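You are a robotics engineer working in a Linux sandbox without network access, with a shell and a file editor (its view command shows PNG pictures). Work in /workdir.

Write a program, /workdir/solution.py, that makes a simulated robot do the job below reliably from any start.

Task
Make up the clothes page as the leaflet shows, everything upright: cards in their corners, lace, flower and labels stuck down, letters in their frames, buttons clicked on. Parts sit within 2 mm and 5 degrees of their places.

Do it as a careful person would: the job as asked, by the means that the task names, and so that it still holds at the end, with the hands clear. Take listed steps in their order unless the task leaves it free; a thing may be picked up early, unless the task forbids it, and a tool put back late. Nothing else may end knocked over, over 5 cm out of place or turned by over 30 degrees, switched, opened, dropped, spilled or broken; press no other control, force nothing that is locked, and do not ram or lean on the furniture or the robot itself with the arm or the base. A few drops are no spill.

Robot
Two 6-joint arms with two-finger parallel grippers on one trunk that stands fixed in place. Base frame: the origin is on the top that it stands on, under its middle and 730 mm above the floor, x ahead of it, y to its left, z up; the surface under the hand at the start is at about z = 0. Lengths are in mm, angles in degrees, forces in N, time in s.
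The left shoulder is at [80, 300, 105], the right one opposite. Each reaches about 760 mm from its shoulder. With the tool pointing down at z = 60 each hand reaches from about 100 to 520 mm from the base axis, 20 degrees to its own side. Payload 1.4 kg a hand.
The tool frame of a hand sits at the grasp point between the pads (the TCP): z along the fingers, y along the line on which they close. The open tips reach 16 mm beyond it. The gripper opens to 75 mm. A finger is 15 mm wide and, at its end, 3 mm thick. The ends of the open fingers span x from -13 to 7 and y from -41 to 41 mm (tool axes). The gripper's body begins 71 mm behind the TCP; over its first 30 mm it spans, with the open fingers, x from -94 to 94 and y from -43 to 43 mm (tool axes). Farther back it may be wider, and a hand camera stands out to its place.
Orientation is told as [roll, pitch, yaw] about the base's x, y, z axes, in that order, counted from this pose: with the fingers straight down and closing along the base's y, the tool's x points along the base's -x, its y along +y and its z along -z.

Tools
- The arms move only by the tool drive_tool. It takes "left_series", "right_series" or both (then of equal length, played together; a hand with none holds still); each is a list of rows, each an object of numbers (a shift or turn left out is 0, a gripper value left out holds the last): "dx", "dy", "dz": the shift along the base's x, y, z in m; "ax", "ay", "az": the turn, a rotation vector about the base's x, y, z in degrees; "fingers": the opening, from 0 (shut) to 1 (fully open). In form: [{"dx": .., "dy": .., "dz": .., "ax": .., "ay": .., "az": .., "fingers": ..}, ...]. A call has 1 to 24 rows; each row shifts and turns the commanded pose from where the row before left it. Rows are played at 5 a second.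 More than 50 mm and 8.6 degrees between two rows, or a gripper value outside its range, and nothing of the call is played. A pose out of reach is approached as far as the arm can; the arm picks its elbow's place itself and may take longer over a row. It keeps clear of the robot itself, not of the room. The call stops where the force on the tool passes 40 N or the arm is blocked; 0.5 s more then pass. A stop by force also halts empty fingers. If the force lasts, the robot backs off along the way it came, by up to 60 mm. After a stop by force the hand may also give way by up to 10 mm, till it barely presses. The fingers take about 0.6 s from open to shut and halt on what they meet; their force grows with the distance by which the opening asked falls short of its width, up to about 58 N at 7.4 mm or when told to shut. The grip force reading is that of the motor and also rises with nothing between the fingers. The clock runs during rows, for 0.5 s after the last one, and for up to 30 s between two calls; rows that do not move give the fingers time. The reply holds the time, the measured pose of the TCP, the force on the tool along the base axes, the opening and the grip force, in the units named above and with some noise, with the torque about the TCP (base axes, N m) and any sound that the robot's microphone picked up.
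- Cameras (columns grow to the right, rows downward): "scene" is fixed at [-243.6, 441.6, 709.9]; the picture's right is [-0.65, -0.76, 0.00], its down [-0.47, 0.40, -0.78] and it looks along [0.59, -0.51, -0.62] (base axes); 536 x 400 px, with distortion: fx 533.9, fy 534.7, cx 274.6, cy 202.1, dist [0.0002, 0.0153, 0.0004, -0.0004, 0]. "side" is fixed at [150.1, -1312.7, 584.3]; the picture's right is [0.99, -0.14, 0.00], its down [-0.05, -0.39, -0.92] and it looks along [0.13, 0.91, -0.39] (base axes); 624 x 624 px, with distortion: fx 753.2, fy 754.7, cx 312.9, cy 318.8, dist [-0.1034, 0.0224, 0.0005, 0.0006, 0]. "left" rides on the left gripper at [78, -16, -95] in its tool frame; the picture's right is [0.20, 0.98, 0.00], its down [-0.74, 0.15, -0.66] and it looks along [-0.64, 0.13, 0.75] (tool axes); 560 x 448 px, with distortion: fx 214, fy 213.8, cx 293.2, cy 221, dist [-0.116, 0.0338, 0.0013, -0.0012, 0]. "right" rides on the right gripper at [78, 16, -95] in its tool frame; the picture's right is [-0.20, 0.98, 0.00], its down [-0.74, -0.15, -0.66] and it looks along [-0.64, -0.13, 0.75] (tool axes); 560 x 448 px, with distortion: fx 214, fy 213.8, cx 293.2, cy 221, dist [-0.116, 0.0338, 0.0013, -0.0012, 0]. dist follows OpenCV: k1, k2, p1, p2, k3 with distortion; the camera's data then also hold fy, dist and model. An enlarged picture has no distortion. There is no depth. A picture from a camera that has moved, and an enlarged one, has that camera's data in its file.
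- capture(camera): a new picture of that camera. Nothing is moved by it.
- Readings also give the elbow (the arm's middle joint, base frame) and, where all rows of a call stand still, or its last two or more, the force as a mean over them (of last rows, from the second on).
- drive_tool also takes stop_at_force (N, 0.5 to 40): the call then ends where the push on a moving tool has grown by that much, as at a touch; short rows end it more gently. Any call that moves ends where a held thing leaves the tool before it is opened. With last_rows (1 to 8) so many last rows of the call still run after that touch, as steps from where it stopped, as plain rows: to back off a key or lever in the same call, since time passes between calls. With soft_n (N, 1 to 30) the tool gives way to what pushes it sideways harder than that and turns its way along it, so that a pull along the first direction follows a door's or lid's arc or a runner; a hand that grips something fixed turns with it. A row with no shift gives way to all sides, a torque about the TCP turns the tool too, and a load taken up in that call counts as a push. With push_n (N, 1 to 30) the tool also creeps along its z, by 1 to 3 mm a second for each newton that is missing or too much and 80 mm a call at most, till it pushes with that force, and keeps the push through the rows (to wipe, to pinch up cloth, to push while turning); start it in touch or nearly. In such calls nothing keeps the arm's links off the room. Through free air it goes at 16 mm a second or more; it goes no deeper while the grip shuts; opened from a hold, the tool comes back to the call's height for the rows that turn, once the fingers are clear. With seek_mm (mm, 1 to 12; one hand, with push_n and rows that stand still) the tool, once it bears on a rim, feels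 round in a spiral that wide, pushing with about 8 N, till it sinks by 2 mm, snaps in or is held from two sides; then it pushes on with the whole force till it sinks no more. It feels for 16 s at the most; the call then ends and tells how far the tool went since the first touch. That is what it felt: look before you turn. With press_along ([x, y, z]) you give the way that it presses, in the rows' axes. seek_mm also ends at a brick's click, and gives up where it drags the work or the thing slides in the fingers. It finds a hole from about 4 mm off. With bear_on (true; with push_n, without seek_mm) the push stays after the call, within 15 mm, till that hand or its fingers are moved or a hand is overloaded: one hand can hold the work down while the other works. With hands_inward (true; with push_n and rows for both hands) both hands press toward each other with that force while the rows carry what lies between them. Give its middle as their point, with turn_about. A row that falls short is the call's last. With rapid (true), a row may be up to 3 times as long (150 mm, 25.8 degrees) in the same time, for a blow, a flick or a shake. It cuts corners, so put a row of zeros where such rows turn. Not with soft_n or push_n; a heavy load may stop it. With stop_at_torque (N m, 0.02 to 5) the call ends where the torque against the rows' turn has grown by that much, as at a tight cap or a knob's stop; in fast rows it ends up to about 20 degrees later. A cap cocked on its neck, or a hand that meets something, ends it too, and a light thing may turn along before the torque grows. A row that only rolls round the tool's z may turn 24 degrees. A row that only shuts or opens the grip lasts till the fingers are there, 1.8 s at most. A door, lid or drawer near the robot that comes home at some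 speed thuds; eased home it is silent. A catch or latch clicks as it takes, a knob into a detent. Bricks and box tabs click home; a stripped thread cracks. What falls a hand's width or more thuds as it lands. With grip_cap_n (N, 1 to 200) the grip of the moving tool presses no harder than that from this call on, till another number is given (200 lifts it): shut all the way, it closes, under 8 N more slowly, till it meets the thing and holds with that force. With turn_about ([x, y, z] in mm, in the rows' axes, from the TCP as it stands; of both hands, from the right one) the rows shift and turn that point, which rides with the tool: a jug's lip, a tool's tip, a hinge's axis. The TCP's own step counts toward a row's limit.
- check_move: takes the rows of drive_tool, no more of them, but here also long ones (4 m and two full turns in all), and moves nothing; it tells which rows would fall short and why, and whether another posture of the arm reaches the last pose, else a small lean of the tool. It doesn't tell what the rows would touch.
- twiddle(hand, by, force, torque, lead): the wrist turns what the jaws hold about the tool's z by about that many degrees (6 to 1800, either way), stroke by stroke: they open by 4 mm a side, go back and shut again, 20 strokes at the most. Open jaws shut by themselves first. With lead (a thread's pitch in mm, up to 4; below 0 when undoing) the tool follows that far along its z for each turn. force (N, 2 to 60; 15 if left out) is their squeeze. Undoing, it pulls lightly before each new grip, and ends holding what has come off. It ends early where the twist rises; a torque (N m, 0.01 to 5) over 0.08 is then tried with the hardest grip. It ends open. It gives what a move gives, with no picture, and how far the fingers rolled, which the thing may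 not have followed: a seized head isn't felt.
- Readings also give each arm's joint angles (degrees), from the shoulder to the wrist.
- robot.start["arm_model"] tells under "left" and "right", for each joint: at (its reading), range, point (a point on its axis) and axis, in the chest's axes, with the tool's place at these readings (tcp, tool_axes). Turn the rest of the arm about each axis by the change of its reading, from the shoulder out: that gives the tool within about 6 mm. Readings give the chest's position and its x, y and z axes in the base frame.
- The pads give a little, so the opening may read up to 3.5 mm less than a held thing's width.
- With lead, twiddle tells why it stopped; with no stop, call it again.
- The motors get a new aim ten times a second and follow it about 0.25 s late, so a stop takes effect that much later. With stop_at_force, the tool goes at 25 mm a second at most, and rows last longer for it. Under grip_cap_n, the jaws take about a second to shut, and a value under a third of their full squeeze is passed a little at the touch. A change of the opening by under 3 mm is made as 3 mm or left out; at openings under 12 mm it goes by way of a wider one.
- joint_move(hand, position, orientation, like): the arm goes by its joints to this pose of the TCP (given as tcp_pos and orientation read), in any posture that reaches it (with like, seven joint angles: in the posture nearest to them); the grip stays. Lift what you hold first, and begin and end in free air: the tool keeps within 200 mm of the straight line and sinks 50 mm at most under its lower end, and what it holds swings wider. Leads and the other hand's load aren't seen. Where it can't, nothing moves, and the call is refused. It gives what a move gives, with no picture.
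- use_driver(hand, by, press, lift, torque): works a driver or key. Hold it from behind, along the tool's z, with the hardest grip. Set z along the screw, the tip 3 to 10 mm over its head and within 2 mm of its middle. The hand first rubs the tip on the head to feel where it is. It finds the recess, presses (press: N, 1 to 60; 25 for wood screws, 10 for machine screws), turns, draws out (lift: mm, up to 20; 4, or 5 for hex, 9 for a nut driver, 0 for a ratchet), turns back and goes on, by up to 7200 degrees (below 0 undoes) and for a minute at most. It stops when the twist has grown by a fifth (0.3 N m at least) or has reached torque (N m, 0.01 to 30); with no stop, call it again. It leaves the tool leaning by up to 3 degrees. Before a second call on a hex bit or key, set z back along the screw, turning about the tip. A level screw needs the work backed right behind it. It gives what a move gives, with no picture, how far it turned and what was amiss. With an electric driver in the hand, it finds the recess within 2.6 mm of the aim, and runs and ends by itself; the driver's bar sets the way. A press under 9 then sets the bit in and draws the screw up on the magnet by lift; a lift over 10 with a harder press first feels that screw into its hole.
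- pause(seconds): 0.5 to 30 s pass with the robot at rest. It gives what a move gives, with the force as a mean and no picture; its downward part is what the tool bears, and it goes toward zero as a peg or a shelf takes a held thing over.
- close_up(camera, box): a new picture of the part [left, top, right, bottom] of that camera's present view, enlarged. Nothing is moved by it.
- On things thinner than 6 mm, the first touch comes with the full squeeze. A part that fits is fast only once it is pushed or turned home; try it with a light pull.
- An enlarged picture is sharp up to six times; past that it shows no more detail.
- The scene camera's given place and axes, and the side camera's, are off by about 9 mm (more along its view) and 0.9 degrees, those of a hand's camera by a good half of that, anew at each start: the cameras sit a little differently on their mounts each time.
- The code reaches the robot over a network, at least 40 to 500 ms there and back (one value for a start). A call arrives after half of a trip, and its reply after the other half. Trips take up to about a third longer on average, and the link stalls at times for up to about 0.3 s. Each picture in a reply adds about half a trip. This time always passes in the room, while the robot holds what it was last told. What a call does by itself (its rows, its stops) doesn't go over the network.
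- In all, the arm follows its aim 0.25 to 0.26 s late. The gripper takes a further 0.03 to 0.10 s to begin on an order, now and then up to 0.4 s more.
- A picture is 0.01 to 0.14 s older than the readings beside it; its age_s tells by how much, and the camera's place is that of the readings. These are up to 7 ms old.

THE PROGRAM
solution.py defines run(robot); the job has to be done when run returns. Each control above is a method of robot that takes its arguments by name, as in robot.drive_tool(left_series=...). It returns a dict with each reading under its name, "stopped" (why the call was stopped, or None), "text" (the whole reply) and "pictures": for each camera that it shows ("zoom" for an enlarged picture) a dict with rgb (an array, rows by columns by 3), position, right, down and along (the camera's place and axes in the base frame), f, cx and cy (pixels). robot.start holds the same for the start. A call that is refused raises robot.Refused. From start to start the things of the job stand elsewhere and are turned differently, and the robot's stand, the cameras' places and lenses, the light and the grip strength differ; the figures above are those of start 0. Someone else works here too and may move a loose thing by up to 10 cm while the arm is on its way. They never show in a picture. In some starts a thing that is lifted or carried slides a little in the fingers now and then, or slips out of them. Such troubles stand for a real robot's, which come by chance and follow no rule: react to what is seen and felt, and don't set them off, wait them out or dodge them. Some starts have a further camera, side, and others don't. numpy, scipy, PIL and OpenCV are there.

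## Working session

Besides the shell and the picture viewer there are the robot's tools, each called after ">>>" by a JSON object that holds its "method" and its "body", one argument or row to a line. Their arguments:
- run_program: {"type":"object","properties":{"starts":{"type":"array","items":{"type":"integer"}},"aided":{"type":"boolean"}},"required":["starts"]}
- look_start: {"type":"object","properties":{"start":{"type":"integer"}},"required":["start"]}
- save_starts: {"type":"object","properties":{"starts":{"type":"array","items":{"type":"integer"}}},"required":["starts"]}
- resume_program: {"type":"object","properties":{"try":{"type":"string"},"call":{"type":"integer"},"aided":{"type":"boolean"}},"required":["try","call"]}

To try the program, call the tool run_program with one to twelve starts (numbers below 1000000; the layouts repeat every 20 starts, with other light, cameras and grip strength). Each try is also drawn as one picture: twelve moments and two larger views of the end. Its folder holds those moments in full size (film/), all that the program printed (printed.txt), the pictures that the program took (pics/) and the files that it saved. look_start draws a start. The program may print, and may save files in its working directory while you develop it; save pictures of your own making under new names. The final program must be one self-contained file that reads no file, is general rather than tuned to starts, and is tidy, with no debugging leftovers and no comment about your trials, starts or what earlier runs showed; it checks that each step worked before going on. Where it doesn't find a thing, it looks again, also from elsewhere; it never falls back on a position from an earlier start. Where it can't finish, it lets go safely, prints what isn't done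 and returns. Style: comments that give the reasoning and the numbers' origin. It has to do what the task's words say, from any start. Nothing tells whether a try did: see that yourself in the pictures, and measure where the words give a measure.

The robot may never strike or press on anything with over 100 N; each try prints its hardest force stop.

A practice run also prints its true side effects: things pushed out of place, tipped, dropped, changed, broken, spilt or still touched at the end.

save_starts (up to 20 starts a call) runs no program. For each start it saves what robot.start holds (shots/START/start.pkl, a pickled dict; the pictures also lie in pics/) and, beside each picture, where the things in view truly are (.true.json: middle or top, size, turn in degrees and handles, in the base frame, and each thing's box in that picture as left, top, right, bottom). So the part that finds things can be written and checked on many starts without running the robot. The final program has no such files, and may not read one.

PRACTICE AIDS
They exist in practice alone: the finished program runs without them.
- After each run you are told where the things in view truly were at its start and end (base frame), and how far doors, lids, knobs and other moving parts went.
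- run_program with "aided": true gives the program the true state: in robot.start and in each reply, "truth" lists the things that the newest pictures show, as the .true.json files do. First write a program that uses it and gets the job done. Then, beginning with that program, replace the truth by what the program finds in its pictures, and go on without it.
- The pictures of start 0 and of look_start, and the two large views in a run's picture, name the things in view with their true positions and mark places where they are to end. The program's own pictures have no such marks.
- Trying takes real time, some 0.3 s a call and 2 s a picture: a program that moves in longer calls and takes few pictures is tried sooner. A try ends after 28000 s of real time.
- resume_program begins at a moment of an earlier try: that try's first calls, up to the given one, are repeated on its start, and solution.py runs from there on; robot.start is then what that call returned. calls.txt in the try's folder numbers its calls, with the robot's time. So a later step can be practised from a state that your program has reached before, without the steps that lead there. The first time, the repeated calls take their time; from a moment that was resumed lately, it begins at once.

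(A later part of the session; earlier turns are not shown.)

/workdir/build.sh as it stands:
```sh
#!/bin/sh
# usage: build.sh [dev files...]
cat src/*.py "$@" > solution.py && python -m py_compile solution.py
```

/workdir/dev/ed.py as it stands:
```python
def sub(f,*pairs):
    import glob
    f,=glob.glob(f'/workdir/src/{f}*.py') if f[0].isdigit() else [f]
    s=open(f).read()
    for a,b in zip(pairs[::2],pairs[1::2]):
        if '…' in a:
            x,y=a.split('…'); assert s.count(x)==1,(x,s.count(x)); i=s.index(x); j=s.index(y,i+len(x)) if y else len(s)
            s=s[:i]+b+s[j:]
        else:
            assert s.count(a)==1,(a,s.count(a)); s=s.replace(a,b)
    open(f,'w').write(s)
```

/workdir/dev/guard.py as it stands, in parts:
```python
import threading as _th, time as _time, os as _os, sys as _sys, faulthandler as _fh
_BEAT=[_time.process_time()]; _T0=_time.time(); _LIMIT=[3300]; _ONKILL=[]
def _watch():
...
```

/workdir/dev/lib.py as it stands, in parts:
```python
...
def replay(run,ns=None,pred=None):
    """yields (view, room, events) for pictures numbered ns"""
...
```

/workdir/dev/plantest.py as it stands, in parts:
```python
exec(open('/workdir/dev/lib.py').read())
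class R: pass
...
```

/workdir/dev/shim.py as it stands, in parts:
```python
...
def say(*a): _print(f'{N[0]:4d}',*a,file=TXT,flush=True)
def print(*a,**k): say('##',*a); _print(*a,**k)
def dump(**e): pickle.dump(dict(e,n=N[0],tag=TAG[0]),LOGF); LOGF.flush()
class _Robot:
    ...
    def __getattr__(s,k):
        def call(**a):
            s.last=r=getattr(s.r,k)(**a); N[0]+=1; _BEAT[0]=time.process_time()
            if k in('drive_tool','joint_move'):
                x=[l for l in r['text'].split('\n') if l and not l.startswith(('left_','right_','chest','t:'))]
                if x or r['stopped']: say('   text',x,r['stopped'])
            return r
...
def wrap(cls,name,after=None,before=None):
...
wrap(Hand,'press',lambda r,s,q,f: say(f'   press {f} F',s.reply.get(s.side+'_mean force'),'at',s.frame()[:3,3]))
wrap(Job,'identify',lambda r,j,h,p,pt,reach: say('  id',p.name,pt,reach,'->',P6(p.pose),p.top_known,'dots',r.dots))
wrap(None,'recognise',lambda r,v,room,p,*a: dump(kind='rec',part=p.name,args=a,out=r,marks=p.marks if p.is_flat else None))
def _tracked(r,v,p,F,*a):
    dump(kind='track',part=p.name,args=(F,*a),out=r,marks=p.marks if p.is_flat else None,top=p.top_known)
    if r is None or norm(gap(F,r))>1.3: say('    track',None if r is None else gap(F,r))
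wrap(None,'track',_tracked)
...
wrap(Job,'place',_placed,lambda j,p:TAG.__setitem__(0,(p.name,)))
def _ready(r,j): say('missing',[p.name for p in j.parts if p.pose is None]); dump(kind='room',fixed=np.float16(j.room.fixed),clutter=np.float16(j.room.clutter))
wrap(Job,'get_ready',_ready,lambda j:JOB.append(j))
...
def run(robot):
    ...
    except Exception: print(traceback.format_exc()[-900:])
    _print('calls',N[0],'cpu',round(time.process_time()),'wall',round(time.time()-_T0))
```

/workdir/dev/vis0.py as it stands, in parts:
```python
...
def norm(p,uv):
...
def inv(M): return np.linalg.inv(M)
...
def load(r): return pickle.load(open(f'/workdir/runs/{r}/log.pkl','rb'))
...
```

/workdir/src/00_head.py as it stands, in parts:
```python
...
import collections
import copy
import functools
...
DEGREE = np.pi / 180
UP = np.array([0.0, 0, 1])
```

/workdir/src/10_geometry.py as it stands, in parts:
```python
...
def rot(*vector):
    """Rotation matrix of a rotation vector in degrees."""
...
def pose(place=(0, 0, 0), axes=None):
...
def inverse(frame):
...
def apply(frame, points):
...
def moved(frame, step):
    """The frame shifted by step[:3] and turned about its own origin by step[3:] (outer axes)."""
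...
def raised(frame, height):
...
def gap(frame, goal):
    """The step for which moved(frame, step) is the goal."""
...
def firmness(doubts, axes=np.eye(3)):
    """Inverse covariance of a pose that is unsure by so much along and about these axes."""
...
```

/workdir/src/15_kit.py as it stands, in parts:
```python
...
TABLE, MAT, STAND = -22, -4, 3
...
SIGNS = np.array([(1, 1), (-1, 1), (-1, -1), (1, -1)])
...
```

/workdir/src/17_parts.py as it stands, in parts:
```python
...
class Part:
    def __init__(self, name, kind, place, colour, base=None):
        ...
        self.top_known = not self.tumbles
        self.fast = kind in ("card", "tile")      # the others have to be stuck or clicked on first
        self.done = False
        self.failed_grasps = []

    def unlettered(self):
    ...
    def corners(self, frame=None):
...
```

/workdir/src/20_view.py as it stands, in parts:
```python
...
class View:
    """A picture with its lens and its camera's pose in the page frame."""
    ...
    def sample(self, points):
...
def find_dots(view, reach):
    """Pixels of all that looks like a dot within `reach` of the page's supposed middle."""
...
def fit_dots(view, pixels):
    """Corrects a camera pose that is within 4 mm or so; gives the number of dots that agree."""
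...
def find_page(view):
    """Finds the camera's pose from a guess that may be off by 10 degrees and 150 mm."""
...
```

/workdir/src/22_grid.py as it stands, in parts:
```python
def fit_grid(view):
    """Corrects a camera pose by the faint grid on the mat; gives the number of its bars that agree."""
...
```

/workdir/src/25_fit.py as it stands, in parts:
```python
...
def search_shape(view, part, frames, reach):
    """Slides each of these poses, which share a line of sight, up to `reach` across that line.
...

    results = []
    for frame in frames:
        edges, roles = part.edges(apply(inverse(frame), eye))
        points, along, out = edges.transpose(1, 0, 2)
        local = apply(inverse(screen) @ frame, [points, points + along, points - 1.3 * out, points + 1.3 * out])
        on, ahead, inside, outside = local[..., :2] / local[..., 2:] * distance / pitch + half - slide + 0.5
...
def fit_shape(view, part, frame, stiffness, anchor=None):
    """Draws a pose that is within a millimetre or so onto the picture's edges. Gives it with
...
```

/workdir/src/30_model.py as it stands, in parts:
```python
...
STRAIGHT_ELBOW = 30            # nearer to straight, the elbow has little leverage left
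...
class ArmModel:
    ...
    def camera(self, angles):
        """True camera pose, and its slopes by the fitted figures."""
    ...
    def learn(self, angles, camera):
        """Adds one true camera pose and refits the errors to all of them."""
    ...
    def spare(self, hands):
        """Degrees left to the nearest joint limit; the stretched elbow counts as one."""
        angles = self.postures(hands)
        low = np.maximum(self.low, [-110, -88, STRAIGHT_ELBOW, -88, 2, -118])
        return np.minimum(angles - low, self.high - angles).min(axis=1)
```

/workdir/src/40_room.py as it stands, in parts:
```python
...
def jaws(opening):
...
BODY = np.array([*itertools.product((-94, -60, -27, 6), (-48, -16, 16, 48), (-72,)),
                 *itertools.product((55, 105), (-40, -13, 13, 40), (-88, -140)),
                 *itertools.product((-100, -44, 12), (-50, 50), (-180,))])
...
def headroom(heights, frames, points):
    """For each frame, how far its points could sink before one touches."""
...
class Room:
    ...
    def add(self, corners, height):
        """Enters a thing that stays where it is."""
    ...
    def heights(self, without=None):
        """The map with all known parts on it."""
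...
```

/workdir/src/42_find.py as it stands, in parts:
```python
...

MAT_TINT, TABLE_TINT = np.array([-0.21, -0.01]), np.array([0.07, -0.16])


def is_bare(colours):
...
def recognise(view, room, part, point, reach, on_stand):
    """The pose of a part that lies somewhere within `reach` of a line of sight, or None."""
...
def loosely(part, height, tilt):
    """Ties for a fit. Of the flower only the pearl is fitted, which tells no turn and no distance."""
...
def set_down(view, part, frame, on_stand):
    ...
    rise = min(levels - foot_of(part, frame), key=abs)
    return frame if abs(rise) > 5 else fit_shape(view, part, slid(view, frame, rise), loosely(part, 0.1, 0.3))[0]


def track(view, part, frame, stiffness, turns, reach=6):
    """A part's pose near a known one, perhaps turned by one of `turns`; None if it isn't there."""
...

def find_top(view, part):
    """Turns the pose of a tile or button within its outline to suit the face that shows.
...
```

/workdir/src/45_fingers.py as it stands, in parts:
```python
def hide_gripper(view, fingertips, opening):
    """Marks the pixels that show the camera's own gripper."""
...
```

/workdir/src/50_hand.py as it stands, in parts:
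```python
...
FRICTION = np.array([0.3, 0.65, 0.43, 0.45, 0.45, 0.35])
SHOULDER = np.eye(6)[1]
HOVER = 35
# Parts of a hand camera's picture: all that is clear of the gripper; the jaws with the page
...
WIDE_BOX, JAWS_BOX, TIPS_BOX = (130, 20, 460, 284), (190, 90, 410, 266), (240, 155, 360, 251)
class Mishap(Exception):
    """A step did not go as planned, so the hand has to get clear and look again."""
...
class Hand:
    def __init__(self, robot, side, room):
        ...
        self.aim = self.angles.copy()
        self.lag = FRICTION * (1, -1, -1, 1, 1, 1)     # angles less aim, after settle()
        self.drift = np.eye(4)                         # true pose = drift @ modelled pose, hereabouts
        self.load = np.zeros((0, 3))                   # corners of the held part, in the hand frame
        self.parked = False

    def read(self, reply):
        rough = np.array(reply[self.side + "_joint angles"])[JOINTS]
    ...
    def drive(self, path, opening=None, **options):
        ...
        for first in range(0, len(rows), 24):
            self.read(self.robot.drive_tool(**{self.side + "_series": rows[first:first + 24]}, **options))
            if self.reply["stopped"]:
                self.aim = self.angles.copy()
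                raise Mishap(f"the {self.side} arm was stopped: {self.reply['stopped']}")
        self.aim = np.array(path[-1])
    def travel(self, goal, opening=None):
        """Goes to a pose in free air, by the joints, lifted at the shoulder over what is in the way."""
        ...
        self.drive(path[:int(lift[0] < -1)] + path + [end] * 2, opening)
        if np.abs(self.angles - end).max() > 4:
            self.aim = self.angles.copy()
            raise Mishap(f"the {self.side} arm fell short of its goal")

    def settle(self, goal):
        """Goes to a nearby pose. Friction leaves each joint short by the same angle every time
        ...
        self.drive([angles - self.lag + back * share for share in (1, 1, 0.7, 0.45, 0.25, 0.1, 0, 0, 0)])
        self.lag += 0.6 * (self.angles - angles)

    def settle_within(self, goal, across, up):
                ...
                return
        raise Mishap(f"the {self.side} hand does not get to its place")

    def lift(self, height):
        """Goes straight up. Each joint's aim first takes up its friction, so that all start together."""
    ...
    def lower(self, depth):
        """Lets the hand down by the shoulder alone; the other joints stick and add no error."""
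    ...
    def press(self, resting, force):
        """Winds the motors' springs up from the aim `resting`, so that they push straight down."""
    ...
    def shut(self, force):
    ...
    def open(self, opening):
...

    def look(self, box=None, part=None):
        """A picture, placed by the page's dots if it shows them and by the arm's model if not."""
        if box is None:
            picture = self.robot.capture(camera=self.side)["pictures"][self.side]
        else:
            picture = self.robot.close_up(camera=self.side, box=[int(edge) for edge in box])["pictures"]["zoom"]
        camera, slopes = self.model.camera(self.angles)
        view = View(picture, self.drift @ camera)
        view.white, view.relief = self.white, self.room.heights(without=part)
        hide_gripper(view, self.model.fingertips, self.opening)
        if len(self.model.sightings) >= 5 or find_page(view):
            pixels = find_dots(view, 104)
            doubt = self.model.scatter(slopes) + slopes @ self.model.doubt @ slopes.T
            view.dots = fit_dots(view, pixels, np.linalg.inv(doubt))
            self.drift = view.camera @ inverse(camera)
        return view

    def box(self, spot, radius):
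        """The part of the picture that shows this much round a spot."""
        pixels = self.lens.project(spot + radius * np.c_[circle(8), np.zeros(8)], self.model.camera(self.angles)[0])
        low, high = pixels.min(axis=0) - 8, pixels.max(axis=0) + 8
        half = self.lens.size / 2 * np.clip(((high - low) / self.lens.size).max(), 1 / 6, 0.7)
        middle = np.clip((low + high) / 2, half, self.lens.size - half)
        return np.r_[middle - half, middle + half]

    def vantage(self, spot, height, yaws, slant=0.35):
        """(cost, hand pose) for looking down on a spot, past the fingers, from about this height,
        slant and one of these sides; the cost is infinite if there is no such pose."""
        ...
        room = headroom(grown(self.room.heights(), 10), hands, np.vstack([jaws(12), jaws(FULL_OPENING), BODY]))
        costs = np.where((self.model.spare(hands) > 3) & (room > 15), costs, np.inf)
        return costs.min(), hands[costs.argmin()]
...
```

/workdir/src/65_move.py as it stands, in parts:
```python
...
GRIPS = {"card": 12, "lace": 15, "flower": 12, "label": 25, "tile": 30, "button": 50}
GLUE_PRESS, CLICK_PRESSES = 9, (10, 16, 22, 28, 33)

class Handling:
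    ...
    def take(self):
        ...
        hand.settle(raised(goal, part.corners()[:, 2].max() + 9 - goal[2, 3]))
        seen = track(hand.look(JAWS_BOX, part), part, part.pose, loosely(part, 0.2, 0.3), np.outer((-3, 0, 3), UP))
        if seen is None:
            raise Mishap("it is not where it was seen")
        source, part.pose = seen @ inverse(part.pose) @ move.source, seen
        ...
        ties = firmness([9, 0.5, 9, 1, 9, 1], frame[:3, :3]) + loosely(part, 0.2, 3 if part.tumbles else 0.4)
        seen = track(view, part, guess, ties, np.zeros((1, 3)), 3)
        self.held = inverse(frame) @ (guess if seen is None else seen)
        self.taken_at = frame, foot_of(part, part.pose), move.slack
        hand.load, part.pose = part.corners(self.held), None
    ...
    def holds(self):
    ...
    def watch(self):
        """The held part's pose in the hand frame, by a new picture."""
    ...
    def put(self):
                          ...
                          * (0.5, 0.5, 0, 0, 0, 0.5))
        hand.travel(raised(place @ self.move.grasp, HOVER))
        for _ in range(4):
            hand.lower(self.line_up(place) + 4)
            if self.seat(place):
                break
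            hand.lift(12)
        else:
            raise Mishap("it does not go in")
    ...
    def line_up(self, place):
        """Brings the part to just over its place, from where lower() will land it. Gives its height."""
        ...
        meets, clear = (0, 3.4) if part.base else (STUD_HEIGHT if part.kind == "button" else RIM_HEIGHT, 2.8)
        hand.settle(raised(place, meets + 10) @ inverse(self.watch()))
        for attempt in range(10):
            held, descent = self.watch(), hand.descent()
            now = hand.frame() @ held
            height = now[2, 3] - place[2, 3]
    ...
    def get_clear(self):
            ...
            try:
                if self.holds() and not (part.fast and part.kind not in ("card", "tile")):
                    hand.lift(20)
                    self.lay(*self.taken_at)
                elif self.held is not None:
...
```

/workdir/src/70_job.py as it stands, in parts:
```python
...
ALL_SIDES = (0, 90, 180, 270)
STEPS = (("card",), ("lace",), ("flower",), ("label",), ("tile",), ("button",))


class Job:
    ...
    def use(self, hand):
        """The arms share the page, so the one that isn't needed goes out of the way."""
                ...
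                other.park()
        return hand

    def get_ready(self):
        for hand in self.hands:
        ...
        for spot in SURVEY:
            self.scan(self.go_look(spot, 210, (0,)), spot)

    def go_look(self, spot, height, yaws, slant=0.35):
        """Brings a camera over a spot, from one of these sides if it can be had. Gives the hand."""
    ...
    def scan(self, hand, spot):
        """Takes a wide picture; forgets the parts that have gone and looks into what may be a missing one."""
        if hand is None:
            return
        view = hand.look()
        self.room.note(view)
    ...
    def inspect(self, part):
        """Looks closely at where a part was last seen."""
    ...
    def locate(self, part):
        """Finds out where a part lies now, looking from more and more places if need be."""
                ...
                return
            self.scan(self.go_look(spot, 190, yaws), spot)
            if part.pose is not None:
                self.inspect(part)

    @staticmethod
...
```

```bash
cd /workdir; python - <<'E'
exec(open('/workdir/dev/ed.py').read())
sub('25','''    results = []
    for frame in frames:
        edges, roles = part.edges(apply(inverse(frame), eye))
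''','''    results = []
    for frame in frames:
        # A flat part's print is too fine for this search.
        edges, roles = (part.shape if part.is_flat else part).edges(apply(inverse(frame), eye))
''')
sub('42','def track(…def find_top','''def track(view, part, frame, stiffness, turns=(), reach=0):
    """A part's pose near a known one, and the share of its edges that fit there. If they fit
    badly, it is also sought within `reach`, turned by each of `turns`."""
    part = part if part.top_known else part.unlettered()
    best, most = fit_shape(view, part, frame, stiffness)
    if reach and most < GOOD_FIT:
        frames = [moved(frame, np.r_[0, 0, 0, turn]) for turn in turns]
        for _, nearest in search_shape(view, part, frames, reach)[:4]:
            found, share = fit_shape(view, part, nearest, stiffness, frame)
            # Among so many poses one will fit by chance, so it has to fit clearly better.
            if share > max(FAIR_FIT, most + 0.1):
                best, most = found, share
    return best, most


''','np.array([0.07, -0.16])\n','np.array([0.07, -0.16])\nFAIR_FIT, GOOD_FIT = 0.6, 0.85      # shares of a part\'s edges that the picture has\n')
E
cat > /tmp/t.py <<'E'
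exec(open('/workdir/dev/lib.py').read())
R=[]
for run in ('011_start0','011_start5'):
    for v,room,ev in replay(run,pred=lambda c,ev:ev and ev[0]['kind']=='track' and len(ev[0]['args'])==4):
        e=ev[0]; p=v.part; F,ties,_,_=e['args']; H=v.camera@v.e['tips']
        a,sa=track(v,p,F,ties); pp=p if p.top_known else p.unlettered()
        loose=firmness([5,.5,4,.5,15,.5],H[:3,:3]); frames=[moved(F,np.r_[0,0,0,t]) for t in np.outer(range(-30,31,5),H[:3,1])]
        c=[fit_shape(v,pp,n,loose,F) for _,n in search_shape(v,pp,frames,12)[:4]]
        b,sb=max(c,key=lambda x:x[1])
        R.append((run,v.n,p.name,p.top_known,sa,gap(F,a),sb,gap(F,b),v.sample(F[None,:3,3])[0].mean(),v.size))
pickle.dump(R,open('/tmp/t.pkl','wb'))
print(R[0][-1])
for k,g in itertools.groupby(R,key=lambda r:(r[0],r[2],r[3])):
    g=list(g); print(k[0][-1],k[1:],g[0][1],'light %.1f'%min(r[8] for r in g),' '.join(f'{r[4]*100:.0f}'+(f'({r[6]*100:.0f}:{norm(r[7][:3]):.0f},{norm(r[7][3:]):.0f})' if r[6]>r[4]+.08 else '') for r in g[:26]))
E
time python /tmp/t.py
```

```text
[560 445]
0 ('outfit card', True) 121 light -0.9 86 88 86 88 88
0 ('floral card', True) 146 light -1.2 90 91 92 88 90 91 90 92 92 92 90 92 92 92 92 91 92 91 88
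0 ('style card', True) 205 light -1.0 88 88 87 89 92 87 90 86
0 ('brands card', True) 236 light -1.2 72(82:1,1) 85 84 86 84 84 86
0 ('lace', True) 569 light -1.3 95
0 ('letter C', True) 879 light -1.3 99 82(100:3,1) 77(100:4,1) 79(100:3,1) 81(99:3,1) 98 81(99:3,1) 83(100:3,1) 82(100:3,1) 82(100:3,1) 83(98:3,1) 99 67(77:2,2) 76 84 79(89:4,3) 79 80 83 87 82 81(89:1,0) 89 91 88 86
0 ('letter L', True) 1049 light -1.4 77(100:3,1) 91
0 ('letter L', False) 1084 light -0.9 98
0 ('letter L', True) 1099 light -1.2 95 100 100 94 99 77(90:4,2) 79(98:0,0)
0 ('letter O', True) 1149 light -0.7 95 88(98:3,1) 92 92 94 93 89 98 88(97:3,1) 97 88(98:1,8) 97 93 97 89 98 92 95 91 95 95
0 ('letter O', False) 1259 light -1.4 65
0 ('letter O', True) 1281 light -0.8 100 99
0 ('letter O', False) 1315 light -0.8 71(88:2,26)
0 ('letter O', True) 1344 light -0.3 92
0 ('letter T', True) 1376 light -1.0 90 99 99 100 97 100 100 96
0 ('letter H', True) 1409 light -1.4 88 94 100 99 98 97 94 99
0 ('letter E', True) 1471 light -1.0 100 100 100 99 97
0 ('letter S', True) 1556 light -1.3 87(98:6,1) 100 96 100 99 100 97 97
0 ('letter O', False) 1602 light -0.8 85(100:6,33)
0 ('letter O', True) 1617 light -1.4 99 98 91 99 99 99
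0 ('button 1', True) 1644 light -1.0 100 98 98 98 100 98 79 84 98 86(95:1,2) 91 95 98 95 95 100 98 95 95 100 98 93 100 95 29(90:5,28) 93
5 ('outfit card', True) 104 light -0.8 80(92:1,0) 81(90:1,0) 83 83(93:1,0) 80
5 ('floral card', True) 130 light -1.2 80 81 79 80 78 80 79
5 ('style card', True) 161 light -0.9 91 92 91 89 86
5 ('brands card', True) 188 light -1.3 77 81 82 81 81 81 80 84
5 ('lace', True) 351 light -1.4 99 95
5 ('letter C', True) 537 light -1.4 68(98:6,1) 65(96:5,1) 69(93:5,1) 71(99:5,1) 71(97:5,1) 70(94:5,1) 71(92:5,1) 71(91:5,1) 76(92:4,1) 97 96 93 99 93
5 ('letter L', True) 626 light -1.5 100 95 97 83 91 43(80:13,38) 34 96 95 94 66 85 72 94 95 100 90 94 90 84 95 100 96 91 92 95
5 ('letter O', True) 843 light -1.5 72(100:4,2) 94
5 ('letter T', True) 891 light -1.5 98 98 100 98 100 95
5 ('letter H', True) 919 light -1.5 81(96:3,0) 78(98:3,1) 81(98:3,1) 83(100:3,1) 73(96:3,2)
5 ('letter H', False) 945 light -1.5 67(77:3,33)
5 ('letter H', True) 960 light -1.5 91 96 99 96 90 97 100 89 97 96 94 95 96 85 96 95 99 98 99
5 ('letter E', True) 1090 light -1.0 100 99 99 99 99 99 98
5 ('letter S', True) 1128 light -1.4 98 100 100 96 95 80 73(85:3,26) 77(94:1,10) 97 97 100 94 92 96 95
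5 ('letter O', True) 1215 light -1.5 98 97 95 93 86 94 76 92
5 ('letter H', True) 1265 light -1.0 99 99 98 100 99 100 98 98
5 ('button 1', True) 1385 light -1.4 100 95 98 93 95 90 95 98 88 84(100:1,4) 91 95 88 100 95 67(100:3,2) 91 100 81 77(98:2,2) 88(98:4,27) 70(98:2,4) 82(100:2,5) 77(100:2,4) 75(100:2,4) 79(98:2,3)
5 ('button 2', True) 1606 light -1.4 86(100:2,3) 98 91(100:1,4) 100 98 89 98 96 86(100:1,3) 77(100:1,6) 91(100:1,2) 89(100:1,5) 100 98 95 90 85(98:1,5) 88(98:1,5) 90 88 93 88 88(100:1,5) 90(100:1,5) 90(100:1,6) 88
real	0m25.361s
user	0m25.185s
sys	0m0.136s
```

```bash
cd /workdir; python - <<'E'
import pickle
R=pickle.load(open('/tmp/t.pkl','rb'))
print([(r[0][-1],r[1],round(r[4],2)) for r in R if r[4]<.67])
E
./lg 011_start5 618 650 | head -40; ./show 011_start5 629 631 633 635 637 639 w=500 g=2.5
```

```text
[('0', 1259, np.float64(0.65)), ('0', 1721, np.float64(0.29)), ('5', 540, np.float64(0.65)), ('5', 653, np.float64(0.43)), ('5', 655, np.float64(0.34)), ('5', 679, np.float64(0.66)), ('5', 945, np.float64(0.67)), ('5', 1448, np.float64(0.67)), ('5', 1538, np.float64(0.63))]
 618 id letter L [330 150.7 2] 8 -> [324.8 153.1 7.1 0 0 -3.7] True dots 0
 618 MOVE letter L right tilt 10 10 idx 0 0 2 0 slack 6.0 6.0 [151.4 -75.3 2]
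 621 track [2.9 0.4 0 0 -0.1 -0.6]
 625 shut 17.4 25.8
 630 lower 7.6 F [-1.06, -0.43, 3.62] at [152.1 -75.7 -1.9]
 635 id letter L [152.8 -77 1.4] 8 -> [152.3 -78 2 0 0 29.4] True dots 0
 636 MOVE letter L left tilt 20 20 idx 1 3 4 1 slack 6.0 6.0 final
 643 shut 17.1 26.5
 647 watch [1.2 -1.7 23.3 -0.8 0.7 0.8] dots 34
 649 watch [1 0.4 13.8 0.4 -0.5 0.1] dots 26
```

View /workdir/v/a.png

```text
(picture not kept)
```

```bash
cd /workdir; ./lg 011_start5 649 660 | head -20; ./show 011_start5 644 647 649 651 653 655 w=500 g=2.2
```

```text
 649 watch [1 0.4 13.8 0.4 -0.5 0.1] dots 26
 651 track None
 651 track [-6.5 0.5 -6.4 0.1 4.1 0.1]
 651 watch [-6.2 0.9 -1.9 0.4 3.8 0] dots 11
 653 track None
 653 track [-13.5 0.6 -6 0.5 33.7 0.3]
 653 watch [-13.2 0.6 -4 0.6 33.5 0.2] dots 18
 655 track None
 655 track None
 659 lower 6.5 F [0.14, -0.91, 0.51] at [150.4 -77.6 18.6]
```

View /workdir/v/a.png

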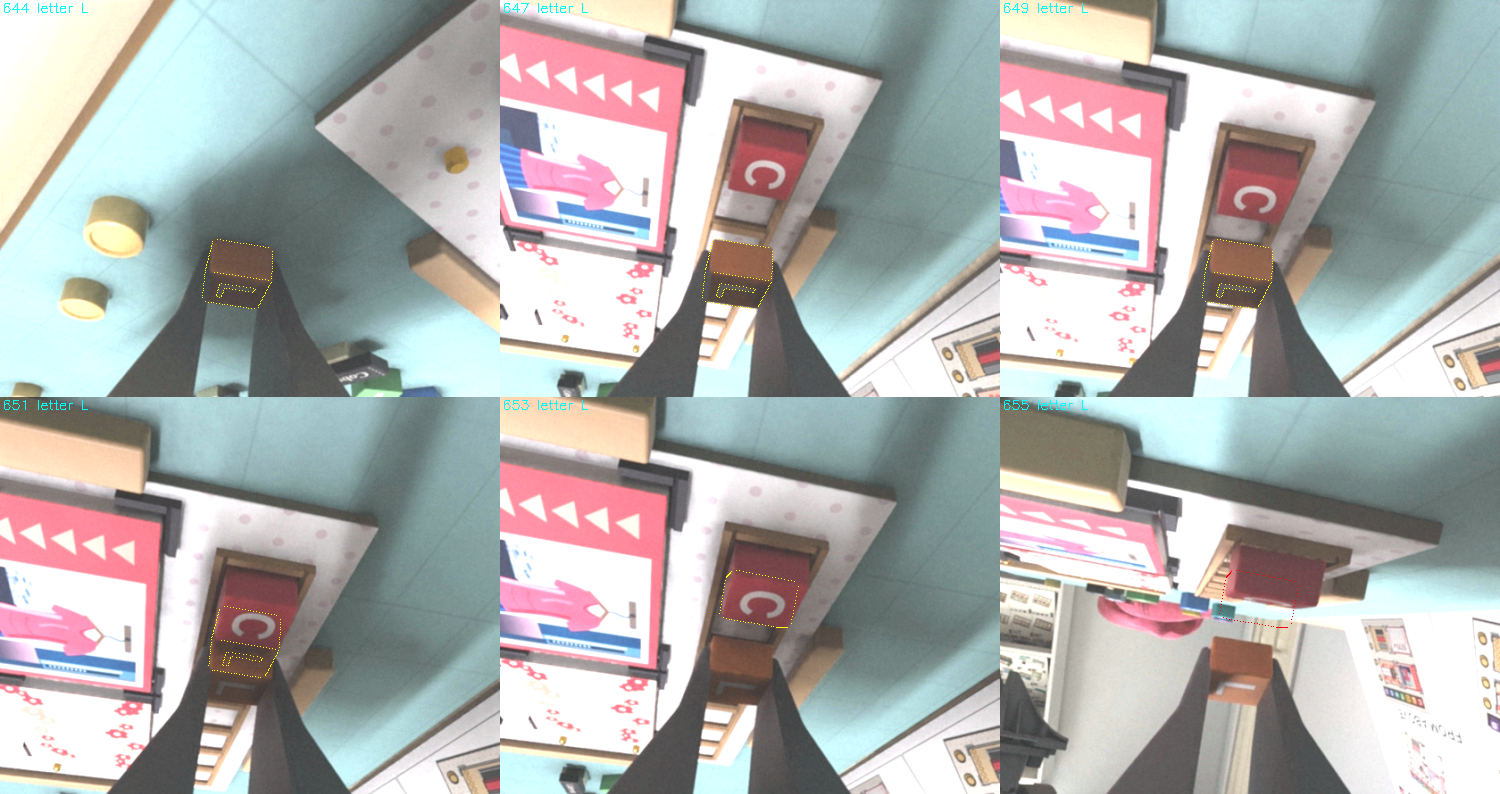

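```bash
cd /workdir; python - <<'E'
exec(open('/workdir/dev/ed.py').read())
sub('17','''        self.fast = kind in ("card", "tile")      # the others have to be stuck or clicked on first
''','''        self.stuck = False                        # pressed down for good: a pull would lift the page
        self.fast = kind in ("card", "tile")      # the others have to be glued or clicked on first
''')
sub('30','''        low = np.maximum(self.low, [-110, -88, STRAIGHT_ELBOW, -88, 2, -118])
        return np.minimum(angles - low, self.high - angles).min(axis=1)''','''        # Both a joint's reading and its true angle have to stay within its range.
        low = np.maximum(self.low - np.minimum(self.errors[6:12], 0), [-110, -88, STRAIGHT_ELBOW, -88, 2, -118])
        return np.minimum(angles - low, self.high - np.maximum(self.errors[6:12], 0) - angles).min(axis=1)''')
sub('50','SHOULDER = np.eye(6)[1]\n','USUAL_LAG = FRICTION * (1, -1, -1, 1, 1, 1)\nSHOULDER = np.eye(6)[1]\n',
'''        self.lag = FRICTION * (1, -1, -1, 1, 1, 1)     # angles less aim, after settle()
        self.drift = np.eye(4)                         # true pose = drift @ modelled pose, hereabouts
        self.load = np.zeros((0, 3))                   # corners of the held part, in the hand frame
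''','''        self.lag = USUAL_LAG             # angles less aim, after settle()
        self.drift = np.eye(4)           # true pose = drift @ modelled pose, hereabouts
        self.views = []                  # the pictures taken hereabouts
        self.load = np.zeros((0, 3))     # corners of the held part, in the hand frame
        self.clicks = 0
''',
'''    def read(self, reply):''','''    def call(self, control, **arguments):
        reply = getattr(self.robot, control)(**arguments)
        self.clicks += any(sound in reply["text"] for sound in ("click", "snap"))
        return reply

    def read(self, reply):''',
'self.robot.drive_tool(**','self.call("drive_tool", **',
'''            if self.reply["stopped"]:
''','''            if self.reply["stopped"]:
                # A stop sets the motors' aim to where they are.
''',
'''        self.drift = np.eye(4)
        end =''','''        self.drift, self.views = np.eye(4), []
        end =''',
'''        if np.abs(self.angles - end).max() > 4:
            self.aim = self.angles.copy()
''','''        if np.abs(self.angles - end).max() > 8:
''',
'''        self.lag += 0.6 * (self.angles - angles)
''','''        self.lag = np.clip(self.lag + 0.6 * (self.angles - angles), USUAL_LAG - 0.7, USUAL_LAG + 0.7)
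''',
'''        raise Mishap(f"the {self.side} hand does not get''','''        self.lag = USUAL_LAG
        raise Mishap(f"the {self.side} hand does not get''',
'    def look(…    def box','''    def look(self, box=None, part=None):
        """A picture, placed by the arm's model and then by the mat's grid and the page's dots."""
        if box is None:
            picture = self.call("capture", camera=self.side)["pictures"][self.side]
        else:
            picture = self.call("close_up", camera=self.side, box=[int(edge) for edge in box])["pictures"]["zoom"]
        model = self.model
        camera, slopes = model.camera(self.angles)
        view = View(picture, self.drift @ camera)
        view.white, view.relief = self.white, self.room.heights(without=part)
        hide_gripper(view, model.fingertips, self.opening)
        if len(model.sightings) < 5 and not find_page(view):
            return view
        scatter = model.scatter(slopes)
        doubt = np.linalg.inv(self.views[-1].ties) if self.views else slopes @ model.doubt @ slopes.T + 4 * scatter
        view.ties = np.linalg.inv(doubt + scatter)
        # Once the page has been seen, it counts rather than the mat, on which it may have shifted.
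        if not any(earlier.dots for earlier in self.views):
            view.bars = fit_grid(view)
        view.dots = fit_dots(view, find_dots(view, 104))
        if not self.views and (view.dots > 30 or view.bars > 24):
            model.learn(self.angles, view.camera)
        self.drift = view.camera @ inverse(model.camera(self.angles)[0])
        self.views.append(view)
        return view

''',
'''self.model.camera(self.angles)[0])
        low, high''','''self.frame() @ inverse(self.model.fingertips))
        low, high''',
'(self.model.spare(hands) > 3) & (room > 15)','(self.model.spare(hands) > 4) & (room > 15)')
sub('42','return frame if abs(rise) > 5','return frame if abs(rise) > 8',
'def find_top(','''def check_place(view, part):
    """The pose of a part that was last seen at its place; None if it doesn't show there."""
    if part.pose is None or not part.top_known or norm((part.pose - part.place)[:3, 3]) > 5:
        return None
    level = pose((*part.pose[:2, 3], part.place[2, 3]), rot(0, 0, np.arctan2(*part.pose[1::-1, 0]) / DEGREE))
    # Only a card is big enough for its size to tell whether it rides on a rim.
    ties = loosely(part, 1 if part.kind == "card" else 0.1, 0.3 if part.base else 4)
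    frame, share = track(view, part, level, ties, np.outer((-4, 0, 4), UP), 3)
    return frame if share > 0.7 else None


def find_top(''')
sub('65','(10, 16, 22, 28, 33)','(10, 14, 18, 22, 26, 30)',
'''        seen = track(hand.look(JAWS_BOX, part), part, part.pose, loosely(part, 0.2, 0.3), np.outer((-3, 0, 3), UP))
        if seen is None:
''','''        seen, share = track(hand.look(WIDE_BOX, part), part, part.pose, loosely(part, 0.2, 0.3),
                            np.outer((-3, 0, 3), UP), 8)
        if share < POOR_FIT:
''',
'''        seen = track(view, part, guess, ties, np.zeros((1, 3)), 3)
        self.held = inverse(frame) @ (guess if seen is None else seen)
''','''        seen, share = track(view, part, guess, ties, np.zeros((1, 3)), 3)
        self.held = inverse(frame) @ (guess if share < POOR_FIT else seen)
''',
'    def watch(…    def put','''    def watch(self, box=JAWS_BOX):
        """The held part's pose in the hand frame, by a new picture."""
        hand, part = self.hand, self.part
        if not self.holds():
            raise Mishap("it slipped out of the fingers")
        view, frame = hand.look(box, part), hand.frame()
        guess, axes = frame @ self.held, frame[:3, :3]
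        free = np.repeat([1, 0.01 if part.kind == "flower" else 1], 3)
        seen, share = track(view, part, guess, firmness(free * (1, 0.5, 0.6 if part.is_flat else 0.2, 0.5, 1, 0.5), axes))
        if share < GOOD_FIT:
            # It may have slid or swung between the pads; the farther, the clearer that has to show.
            other, more = track(view, part, guess, firmness(free * (5, 0.5, 4, 0.5, 15, 0.5), axes),
                                np.outer(range(-30, 31, 5), axes[:, 1]), 12)
            if more - norm(gap(guess, other)) / 130 > max(FAIR_FIT, share + 0.05):
                seen, share, self.held = other, more, inverse(frame) @ other
        if share < POOR_FIT:
            raise Mishap("it can't be made out between the fingers")
        return inverse(frame) @ seen

''',
'''        hand.travel(raised(place @ self.move.grasp, HOVER))
        for _ in range(4):
            hand.lower(self.line_up(place) + 4)
            if self.seat(place):
                break
            hand.lift(12)
''','''        hand.travel(raised(place @ self.move.grasp, HOVER))
        hand.clicks = 0
        for _ in range(3):
            if self.seat(place, self.line_up(place)):
                break
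            hand.lift(12)
''',
'''        hand.settle(raised(place, meets + 10) @ inverse(self.watch()))
        for attempt in range(10):
            held, descent = self.watch(), hand.descent()
''','''        held, goal = self.watch(WIDE_BOX), raised(place, meets + 9)
        for attempt in range(10):
            if headroom(hand.room.heights(), place @ inverse(held), np.vstack([jaws(self.move.width), BODY])) < -0.7:
                raise Mishap("it sits so in the fingers that they would touch down first")
            hand.settle(goal @ inverse(held))
            held, descent = self.watch(), hand.descent()
''',
'''            if height < meets + clear + 2.5 and…    def let_go''','''            if (height < meets + clear + 2.5 and norm(miss[:2]) < 0.5 + 0.06 * attempt
                    and (part.tumbles or abs(miss[5]) < 0.7)):
                return height
            goal = moved(raised(place, meets), -descent * clear)
        raise Mishap("it can't be lined up with its place")

    def seat(self, place, height):
        """Lands the part and presses it home. Gives False if it came down on a rim or a stud."""
        hand, part = self.hand, self.part
        part.stuck = part.base is not None      # glue holds from the first touch
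        hand.lower(height + 4)
        resting = hand.aim
        hand.press(resting, GLUE_PRESS if part.base else 3)
        hand.press(resting, -2)
        if part.base:
            part.fast = True
            return True
        part.stuck = part.kind == "button" and hand.clicks > 0
        if not part.stuck:
            held = self.watch()
            miss = gap(place, hand.frame() @ held)
            if norm(miss[:2]) > 1.5 or miss[2] > (2.2 if part.kind == "button" else 1.3):
                return False
        if part.kind == "button":
            part.stuck = True
            for force in CLICK_PRESSES:
                hand.press(resting, force)
                if hand.clicks:
                    break
            hand.press(resting, 0)
            part.fast = hand.clicks > 0
        return True

''',
'''                if self.holds() and not (part.fast and part.kind not in ("card", "tile")):
                    hand.lift(20)
                    self.lay''','''                if self.holds() and not part.stuck:
                    hand.lift(20)
                # By now empty fingers have had the time to shut.
                if self.holds() and not part.stuck:
                    self.lay''')
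sub('42','FAIR_FIT, GOOD_FIT = 0.6, 0.85 ','POOR_FIT, FAIR_FIT, GOOD_FIT = 0.5, 0.6, 0.85 ')
sub('00','import copy','import contextlib\nimport copy')
sub('70','STEPS = (("card",), ("lace",), ("flower",), ("label",), ("tile",), ("button",))\n','''

@contextlib.contextmanager
def attempt(subject):
    try:
        yield
    except Mishap as mishap:
        print(f"{subject}: {mishap}")
''',
'''            self.scan(self.go_look(spot, 210, (0,)), spot)
''','''            with attempt("survey"):
                hand = self.go_look(spot, 210, (0,))
                hand.look(WIDE_BOX)      # sharp enough for the grid, which teaches the arm's errors out here
                self.scan(hand, spot)
''',
'''                return hand
        return None
''','''                return hand
        raise Mishap("no camera can be brought over the spot")
''',
'''        if hand is None:
            return
        view''','        view',
'''        near_stand = …        return view
''','''        part.pose = check_place(view, part)
        near_stand = not part.tumbles and (part.stand is None or norm((point - part.stand)[:2]) < part.size[0] / 2)
        # A grasp that closed on nothing may mean that it lies lower than was thought.
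        for on_stand in ((True, False), (False, True))[len(part.failed_grasps) % 3 == 2] if near_stand else (False,):
            if part.pose is None:
                part.pose = recognise(view, self.room, part, point, reach, on_stand)
                if part.pose is not None and on_stand and part.stand is None:
                    part.stand = part.pose[:3, 3]
                    self.room.add(part.corners(), STAND)
        if part.pose is not None and part.tumbles:
            part.top_known = find_top(view, part)
''',
'''        if hand is None:
            raise Mishap("it lies out of reach")
''','',
'''            self.scan(self.go_look(spot, 190, yaws), spot)
            if part.pose is not None:
                self.inspect(part)
''','''            with attempt(part.name):
                self.scan(self.go_look(spot, 190, yaws), spot)
                if part.pose is not None:
                    self.inspect(part)
''',
'''        # Corners and frames leave…    def move(''','''        rise = part.corners()[:, 2].max() - part.corners(part.place)[:, 2].max()
        # Corners and frames leave under a millimetre of play; what is further out sits on their rim.
        return norm(miss[:2]) < (2 if part.base else 1.6) and abs(rise) < 1.5 and turn < 5

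''',
'''            try:
                self.locate(part)…''','''            with attempt(part.name):
                self.locate(part)
                part.done = self.in_place(part)
                if part.done or part.pose is None:
                    return
                part.stuck &= norm((part.pose - part.place)[:2, 3]) < (40 if part.base else 2.5)
                if part.stuck or not (self.move(part) or self.make_room(part)):
                    return

    def make_up(self):
        """Works through the steps in their order; what fails gets another turn at its step's end."""
        for _, parts in itertools.groupby(self.parts, lambda part: part.kind):
            for part in list(parts) * 2:
                if not part.done and (part.base is None or part.base.done):
                    self.place(part)

    def look_over(self):
        """Strikes off whatever no longer shows in its place."""
        for x, y in SIGNS * 45:
            hand = self.go_look(np.array([x, y, 0.0]), 160, ALL_SIDES)
            view = hand.look(hand.box((x, y, 0), 70))
            for part in self.parts:
                if part.done and (part.place[0, 3] > 0, part.place[1, 3] > 0) == (x > 0, y > 0):
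                    view.relief = self.room.heights(without=part)
                    part.done = check_place(view, part) is not None


def run(robot):
    job = Job(robot)
    try:
        job.get_ready()
        job.make_up()
        job.look_over()
        job.make_up()
        job.use(None)
    except (Mishap, robot.Refused) as trouble:
        print("Gave up:", trouble)
    left = [part.name for part in job.parts if not part.done]
    print("Not done: " + ", ".join(left) if left else "The page is made up.")
''')
sub('/workdir/dev/shim.py',
"def print(*a,**k): say('##',*a); _print(*a,**k)","""MISH=[0]; MAXCALLS=[1300]
def print(*a,**k):
    say('##',*a); MISH[0]+=1
    if MISH[0]<4 or 'Not done' in str(a) or 'made up' in str(a) or 'Error' in str(a): _print(*a,**k)""",
"            s.last=r=getattr","            if N[0]>MAXCALLS[0]: raise RuntimeError('too many calls')\n            s.last=r=getattr",
"('left_','right_','chest','t:')","('left','right','chest','t:','stops so far')",
"""out=r,marks=p.marks if p.is_flat else None,top=p.top_known)
    if r is None or norm(gap(F,r))>1.3: say('    track',None if r is None else gap(F,r))""","""out=r[0],share=r[1],marks=p.marks if p.is_flat else None,top=p.top_known)
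    if r[1]<.75 or norm(gap(F,r[0]))>1.5: say('    track',p.name,gap(F,r[0]),f'{r[1]:.2f} d{v.dots} b{v.bars}')""",
"p.top_known,'dots',r.dots))","p.top_known,f'd{r.dots} b{r.bars}'))",
"def _ready(","wrap(Job,'look_over',lambda r,j:say('OVER',[p.name for p in j.parts if not p.done]))\ndef _ready(",
"'wall',round(time.time()-_T0))","'wall',round(time.time()-_T0),'MB',__import__('resource').getrusage(0).ru_maxrss//1024)")
E
sed -i 's/_LIMIT=\[3300\]/_LIMIT=[4200]/' dev/guard.py; ./build.sh dev/guard.py dev/shim.py
cat > /tmp/r.py <<'E'
exec(open('/workdir/dev/lib.py').read())
for run in ('011_start0','011_start5'):
    c=collections.Counter()
    for v,room,ev in replay(run,pred=lambda c,ev:ev and ev[0]['kind']=='rec' and (ev[-1]['out'] is None or abs(ev[0]['args'][0][:2]).max()<100)):
        p=v.part; e=ev[0]; key=(p.name,tuple(np.round(e['args'][0][:2]/30)),e['args'][1]); c[key]+=1
        if c[key]>1 or p.pose is None: continue
        if not v.dots: v.ties=firmness([5,5,3,1,1,1]); fit_grid(v)
        a=check_place(v,p); F=recognise(v,room,p,*e['args'])
        print(run[-1],v.n,p.name,e['args'],'old',e['out'] is not None,'new',None if F is None else gap(p.place,F),'chk',None if a is None else gap(p.place,a))
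E
python /tmp/r.py | sed 's/  */ /g; s/array//'
```

```text
0 137 outfit card (([-58.27, 25.11, 3.21]), 8, False) old True new [-0.8 -0.07 0.04 -0.18 -0.09 0.13] chk [-1.05 0.44 -1.83 -0.79 -0.21 -0.04]
0 194 floral card (([28.9 , 23.92, 4.22]), 8, False) old True new [-0.39 -0.5 0. -0.15 -0.11 0.06] chk [-0.64 -0.23 -0.9 -1.06 -0.29 0.13]
0 227 style card (([-56.81, -53.59, 2.63]), 8, False) old True new [ 0.33 0.4 -0.01 -0.05 0. 0.09] chk [ 0.33 0.47 -0.19 -0.09 0.01 0.09]
0 256 brands card (([ 29.39, -55.31, 3.59]), 8, False) old False new [-0.62 -0.66 0.03 -0.11 -0.09 -0.04] chk [-0.7 -0.51 -0.44 -1.33 -0.65 -0.12]
0 580 lace (([-305.44, -76.75, 4.12]), 8, True) old False new [-333.46 -102.82 -2.01 -0.04 0.03 0.1 ] chk None
0 934 letter C (([-74.23, 78.93, 5.51]), 8, False) old True new [ 2.46 -0.37 1.76 -16.12 2.46 177.15] chk [ 1.66 -1. -0. -0.03 -4.73 -2.33]
0 1059 letter L (([147.04, 1.25, 6. ]), 8, False) old False new None chk None
0 1136 letter L (([-49.4 , 80.28, 6.07]), 8, False) old True new [ 0.37 -0.08 -0. -0.03 -0.04 -0.12] chk [ 0.79 -0.06 -0.01 -0.1 -4.74 -1.16]
0 1208 letter O (([395.64, -7.36, -12. ]), 8, False) old False new None chk None
0 1290 letter O (([145.21, 4.66, 6. ]), 8, False) old False new None chk None
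0 1398 letter T (([-0.07, 81.07, 4.86]), 8, False) old True new [-0.04 -0.51 -0.01 0.02 -0.01 -0.2 ] chk [-0.03 -0.53 -0.01 1.11 -0.07 -0.21]
0 1462 letter H (([24.56, 80.04, 5.09]), 8, False) old True new [ 0.33 -0.36 -0. -0.05 -0. 0.32] chk [ 0.33 -0.36 -0. -0.27 0.02 0.31]
0 1487 letter E (([49.9 , 80.5 , 5.86]), 8, False) old True new [ 0.37 -0.06 -0. -0.01 -0.01 0.07] chk [ 0.37 -0.07 -0. 0.26 -0.15 0.03]
0 1591 letter S (([75.02, 79.82, 6.42]), 8, False) old True new [-0.24 -0.2 0. -0.02 0. -0.3 ] chk [-0.24 -0.21 -0. -0. -0.06 -0.31]
0 1635 letter O (([-24.15, 79.73, 6.9 ]), 8, False) old True new [ 0.25 -0.46 -0.01 0. -0.13 -0.44] chk [ 0.26 -0.53 -0. -0.5 -0.69 -0.39]
0 1892 button 1 (([300.46, -23.44, 4.14]), 8, False) old False new None chk None
0 1908 button 1 (([290.95, -1.15, 4.43]), 8, False) old False new None chk None
0 1924 button 2 (([142.8 , -40.38, 1. ]), 8, False) old False new None chk None
5 120 outfit card (([-56.93, 24.64, 3.14]), 8, False) old True new [-0.48 -0.45 -0.02 -0.08 0.03 0.03] chk [-0.36 -0.14 -0.94 0.01 0.23 0.02]
5 151 floral card (([29.23, 26.02, 3.05]), 8, False) old True new [-1.28 0.28 0.05 -0.04 -0.17 0.18] chk [-1.39 0.27 -0.36 -0.04 -1.5 0.16]
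5 177 style card (([-57.48, -54.78, 2.53]), 8, False) old True new [-0.37 0.06 0.02 -0.22 -0.03 0.28] chk [-0.39 0.34 -0.73 -1.09 -0.28 0.26]
5 210 brands card (([ 28.54, -54.46, 3.63]), 8, False) old False new [-2.49 0.05 0.09 -0.22 0.14 0.18] chk [-2.28 0.09 0.04 -1.94 1.45 0.21]
5 363 lace (([-310.44, -78.64, 3.88]), 8, True) old False new [-338.26 -105.85 -2.01 -0.04 0.02 -0.27] chk None
5 562 letter C (([-75.93, 80.91, 7.77]), 8, False) old True new [ 6.82 -3.14 2.51 0.01 -0.06 0.28] chk None
5 591 letter C (([-74.75, 80.9 , 5.68]), 8, False) old True new [ 0.06 -0.13 0.02 0.03 -0.05 -0.12] chk [ 0.06 -0.11 0.01 0.2 -0.86 -0.23]
5 755 letter L (([-51.38, 81.77, 6.64]), 8, False) old True new [ 0.49 0.23 -0. 0. -0.03 0.04] chk [ 0.57 0.26 -0. 0.45 -1.23 -0.03]
5 785 letter O (([379.79, 75.08, 2.09]), 8, False) old False new None chk None
5 850 letter O (([150.7 , -69.41, 6. ]), 8, False) old False new None chk None
5 909 letter T (([-0.68, 80.27, 5.83]), 8, False) old True new [-0.46 -0.61 0.01 0.14 0.04 0.87] chk [-0.5 -0.59 0. 1.07 1.24 0.85]
5 936 letter H (([24.22, 81.1 , 6.46]), 8, False) old True new [ 2.25 -0.34 3.01 69.73 68.69 68.77] chk [ 3.08 -0.3 0.01 0.49 -9.89 -0.38]
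5 1110 letter E (([50.31, 80.57, 7.58]), 8, False) old True new [ 0.35 0.21 0.01 0.16 0.04 -0.15] chk [ 0.35 0.24 -0. 1.31 0.03 -0.03]
5 1147 letter S (([75.37, 79.78, 6.14]), 8, False) old True new [ 0.56 -0.43 3. 69.47 69.08 69.01] chk [ 0.2 -0.44 0.01 -0.05 0.14 -0.29]
5 1254 letter O (([-24.69, 79.88, 6.23]), 8, False) old True new [ 0.68 -0.38 0.02 0.19 -0.06 -0.77] chk [ 0.71 -0.33 0. 1.13 -1.39 -0.79]
5 1527 button 1 (([ 204.57, -100.82, 6. ]), 8, False) old False new None chk None
5 1591 button 2 (([ 159.75, -115.14, 1. ]), 8, False) old False new None chk None
5 1912 button 1 (([196.49, -58.09, 4. ]), 8, False) old False new None chk None
```

```bash
cd /workdir; ./show 011_start0 934 1059 1208 1290 1892 1908 011_start5 562 785 850 936 1147 1527 w=380 c=4
```

```text
(no output)
```

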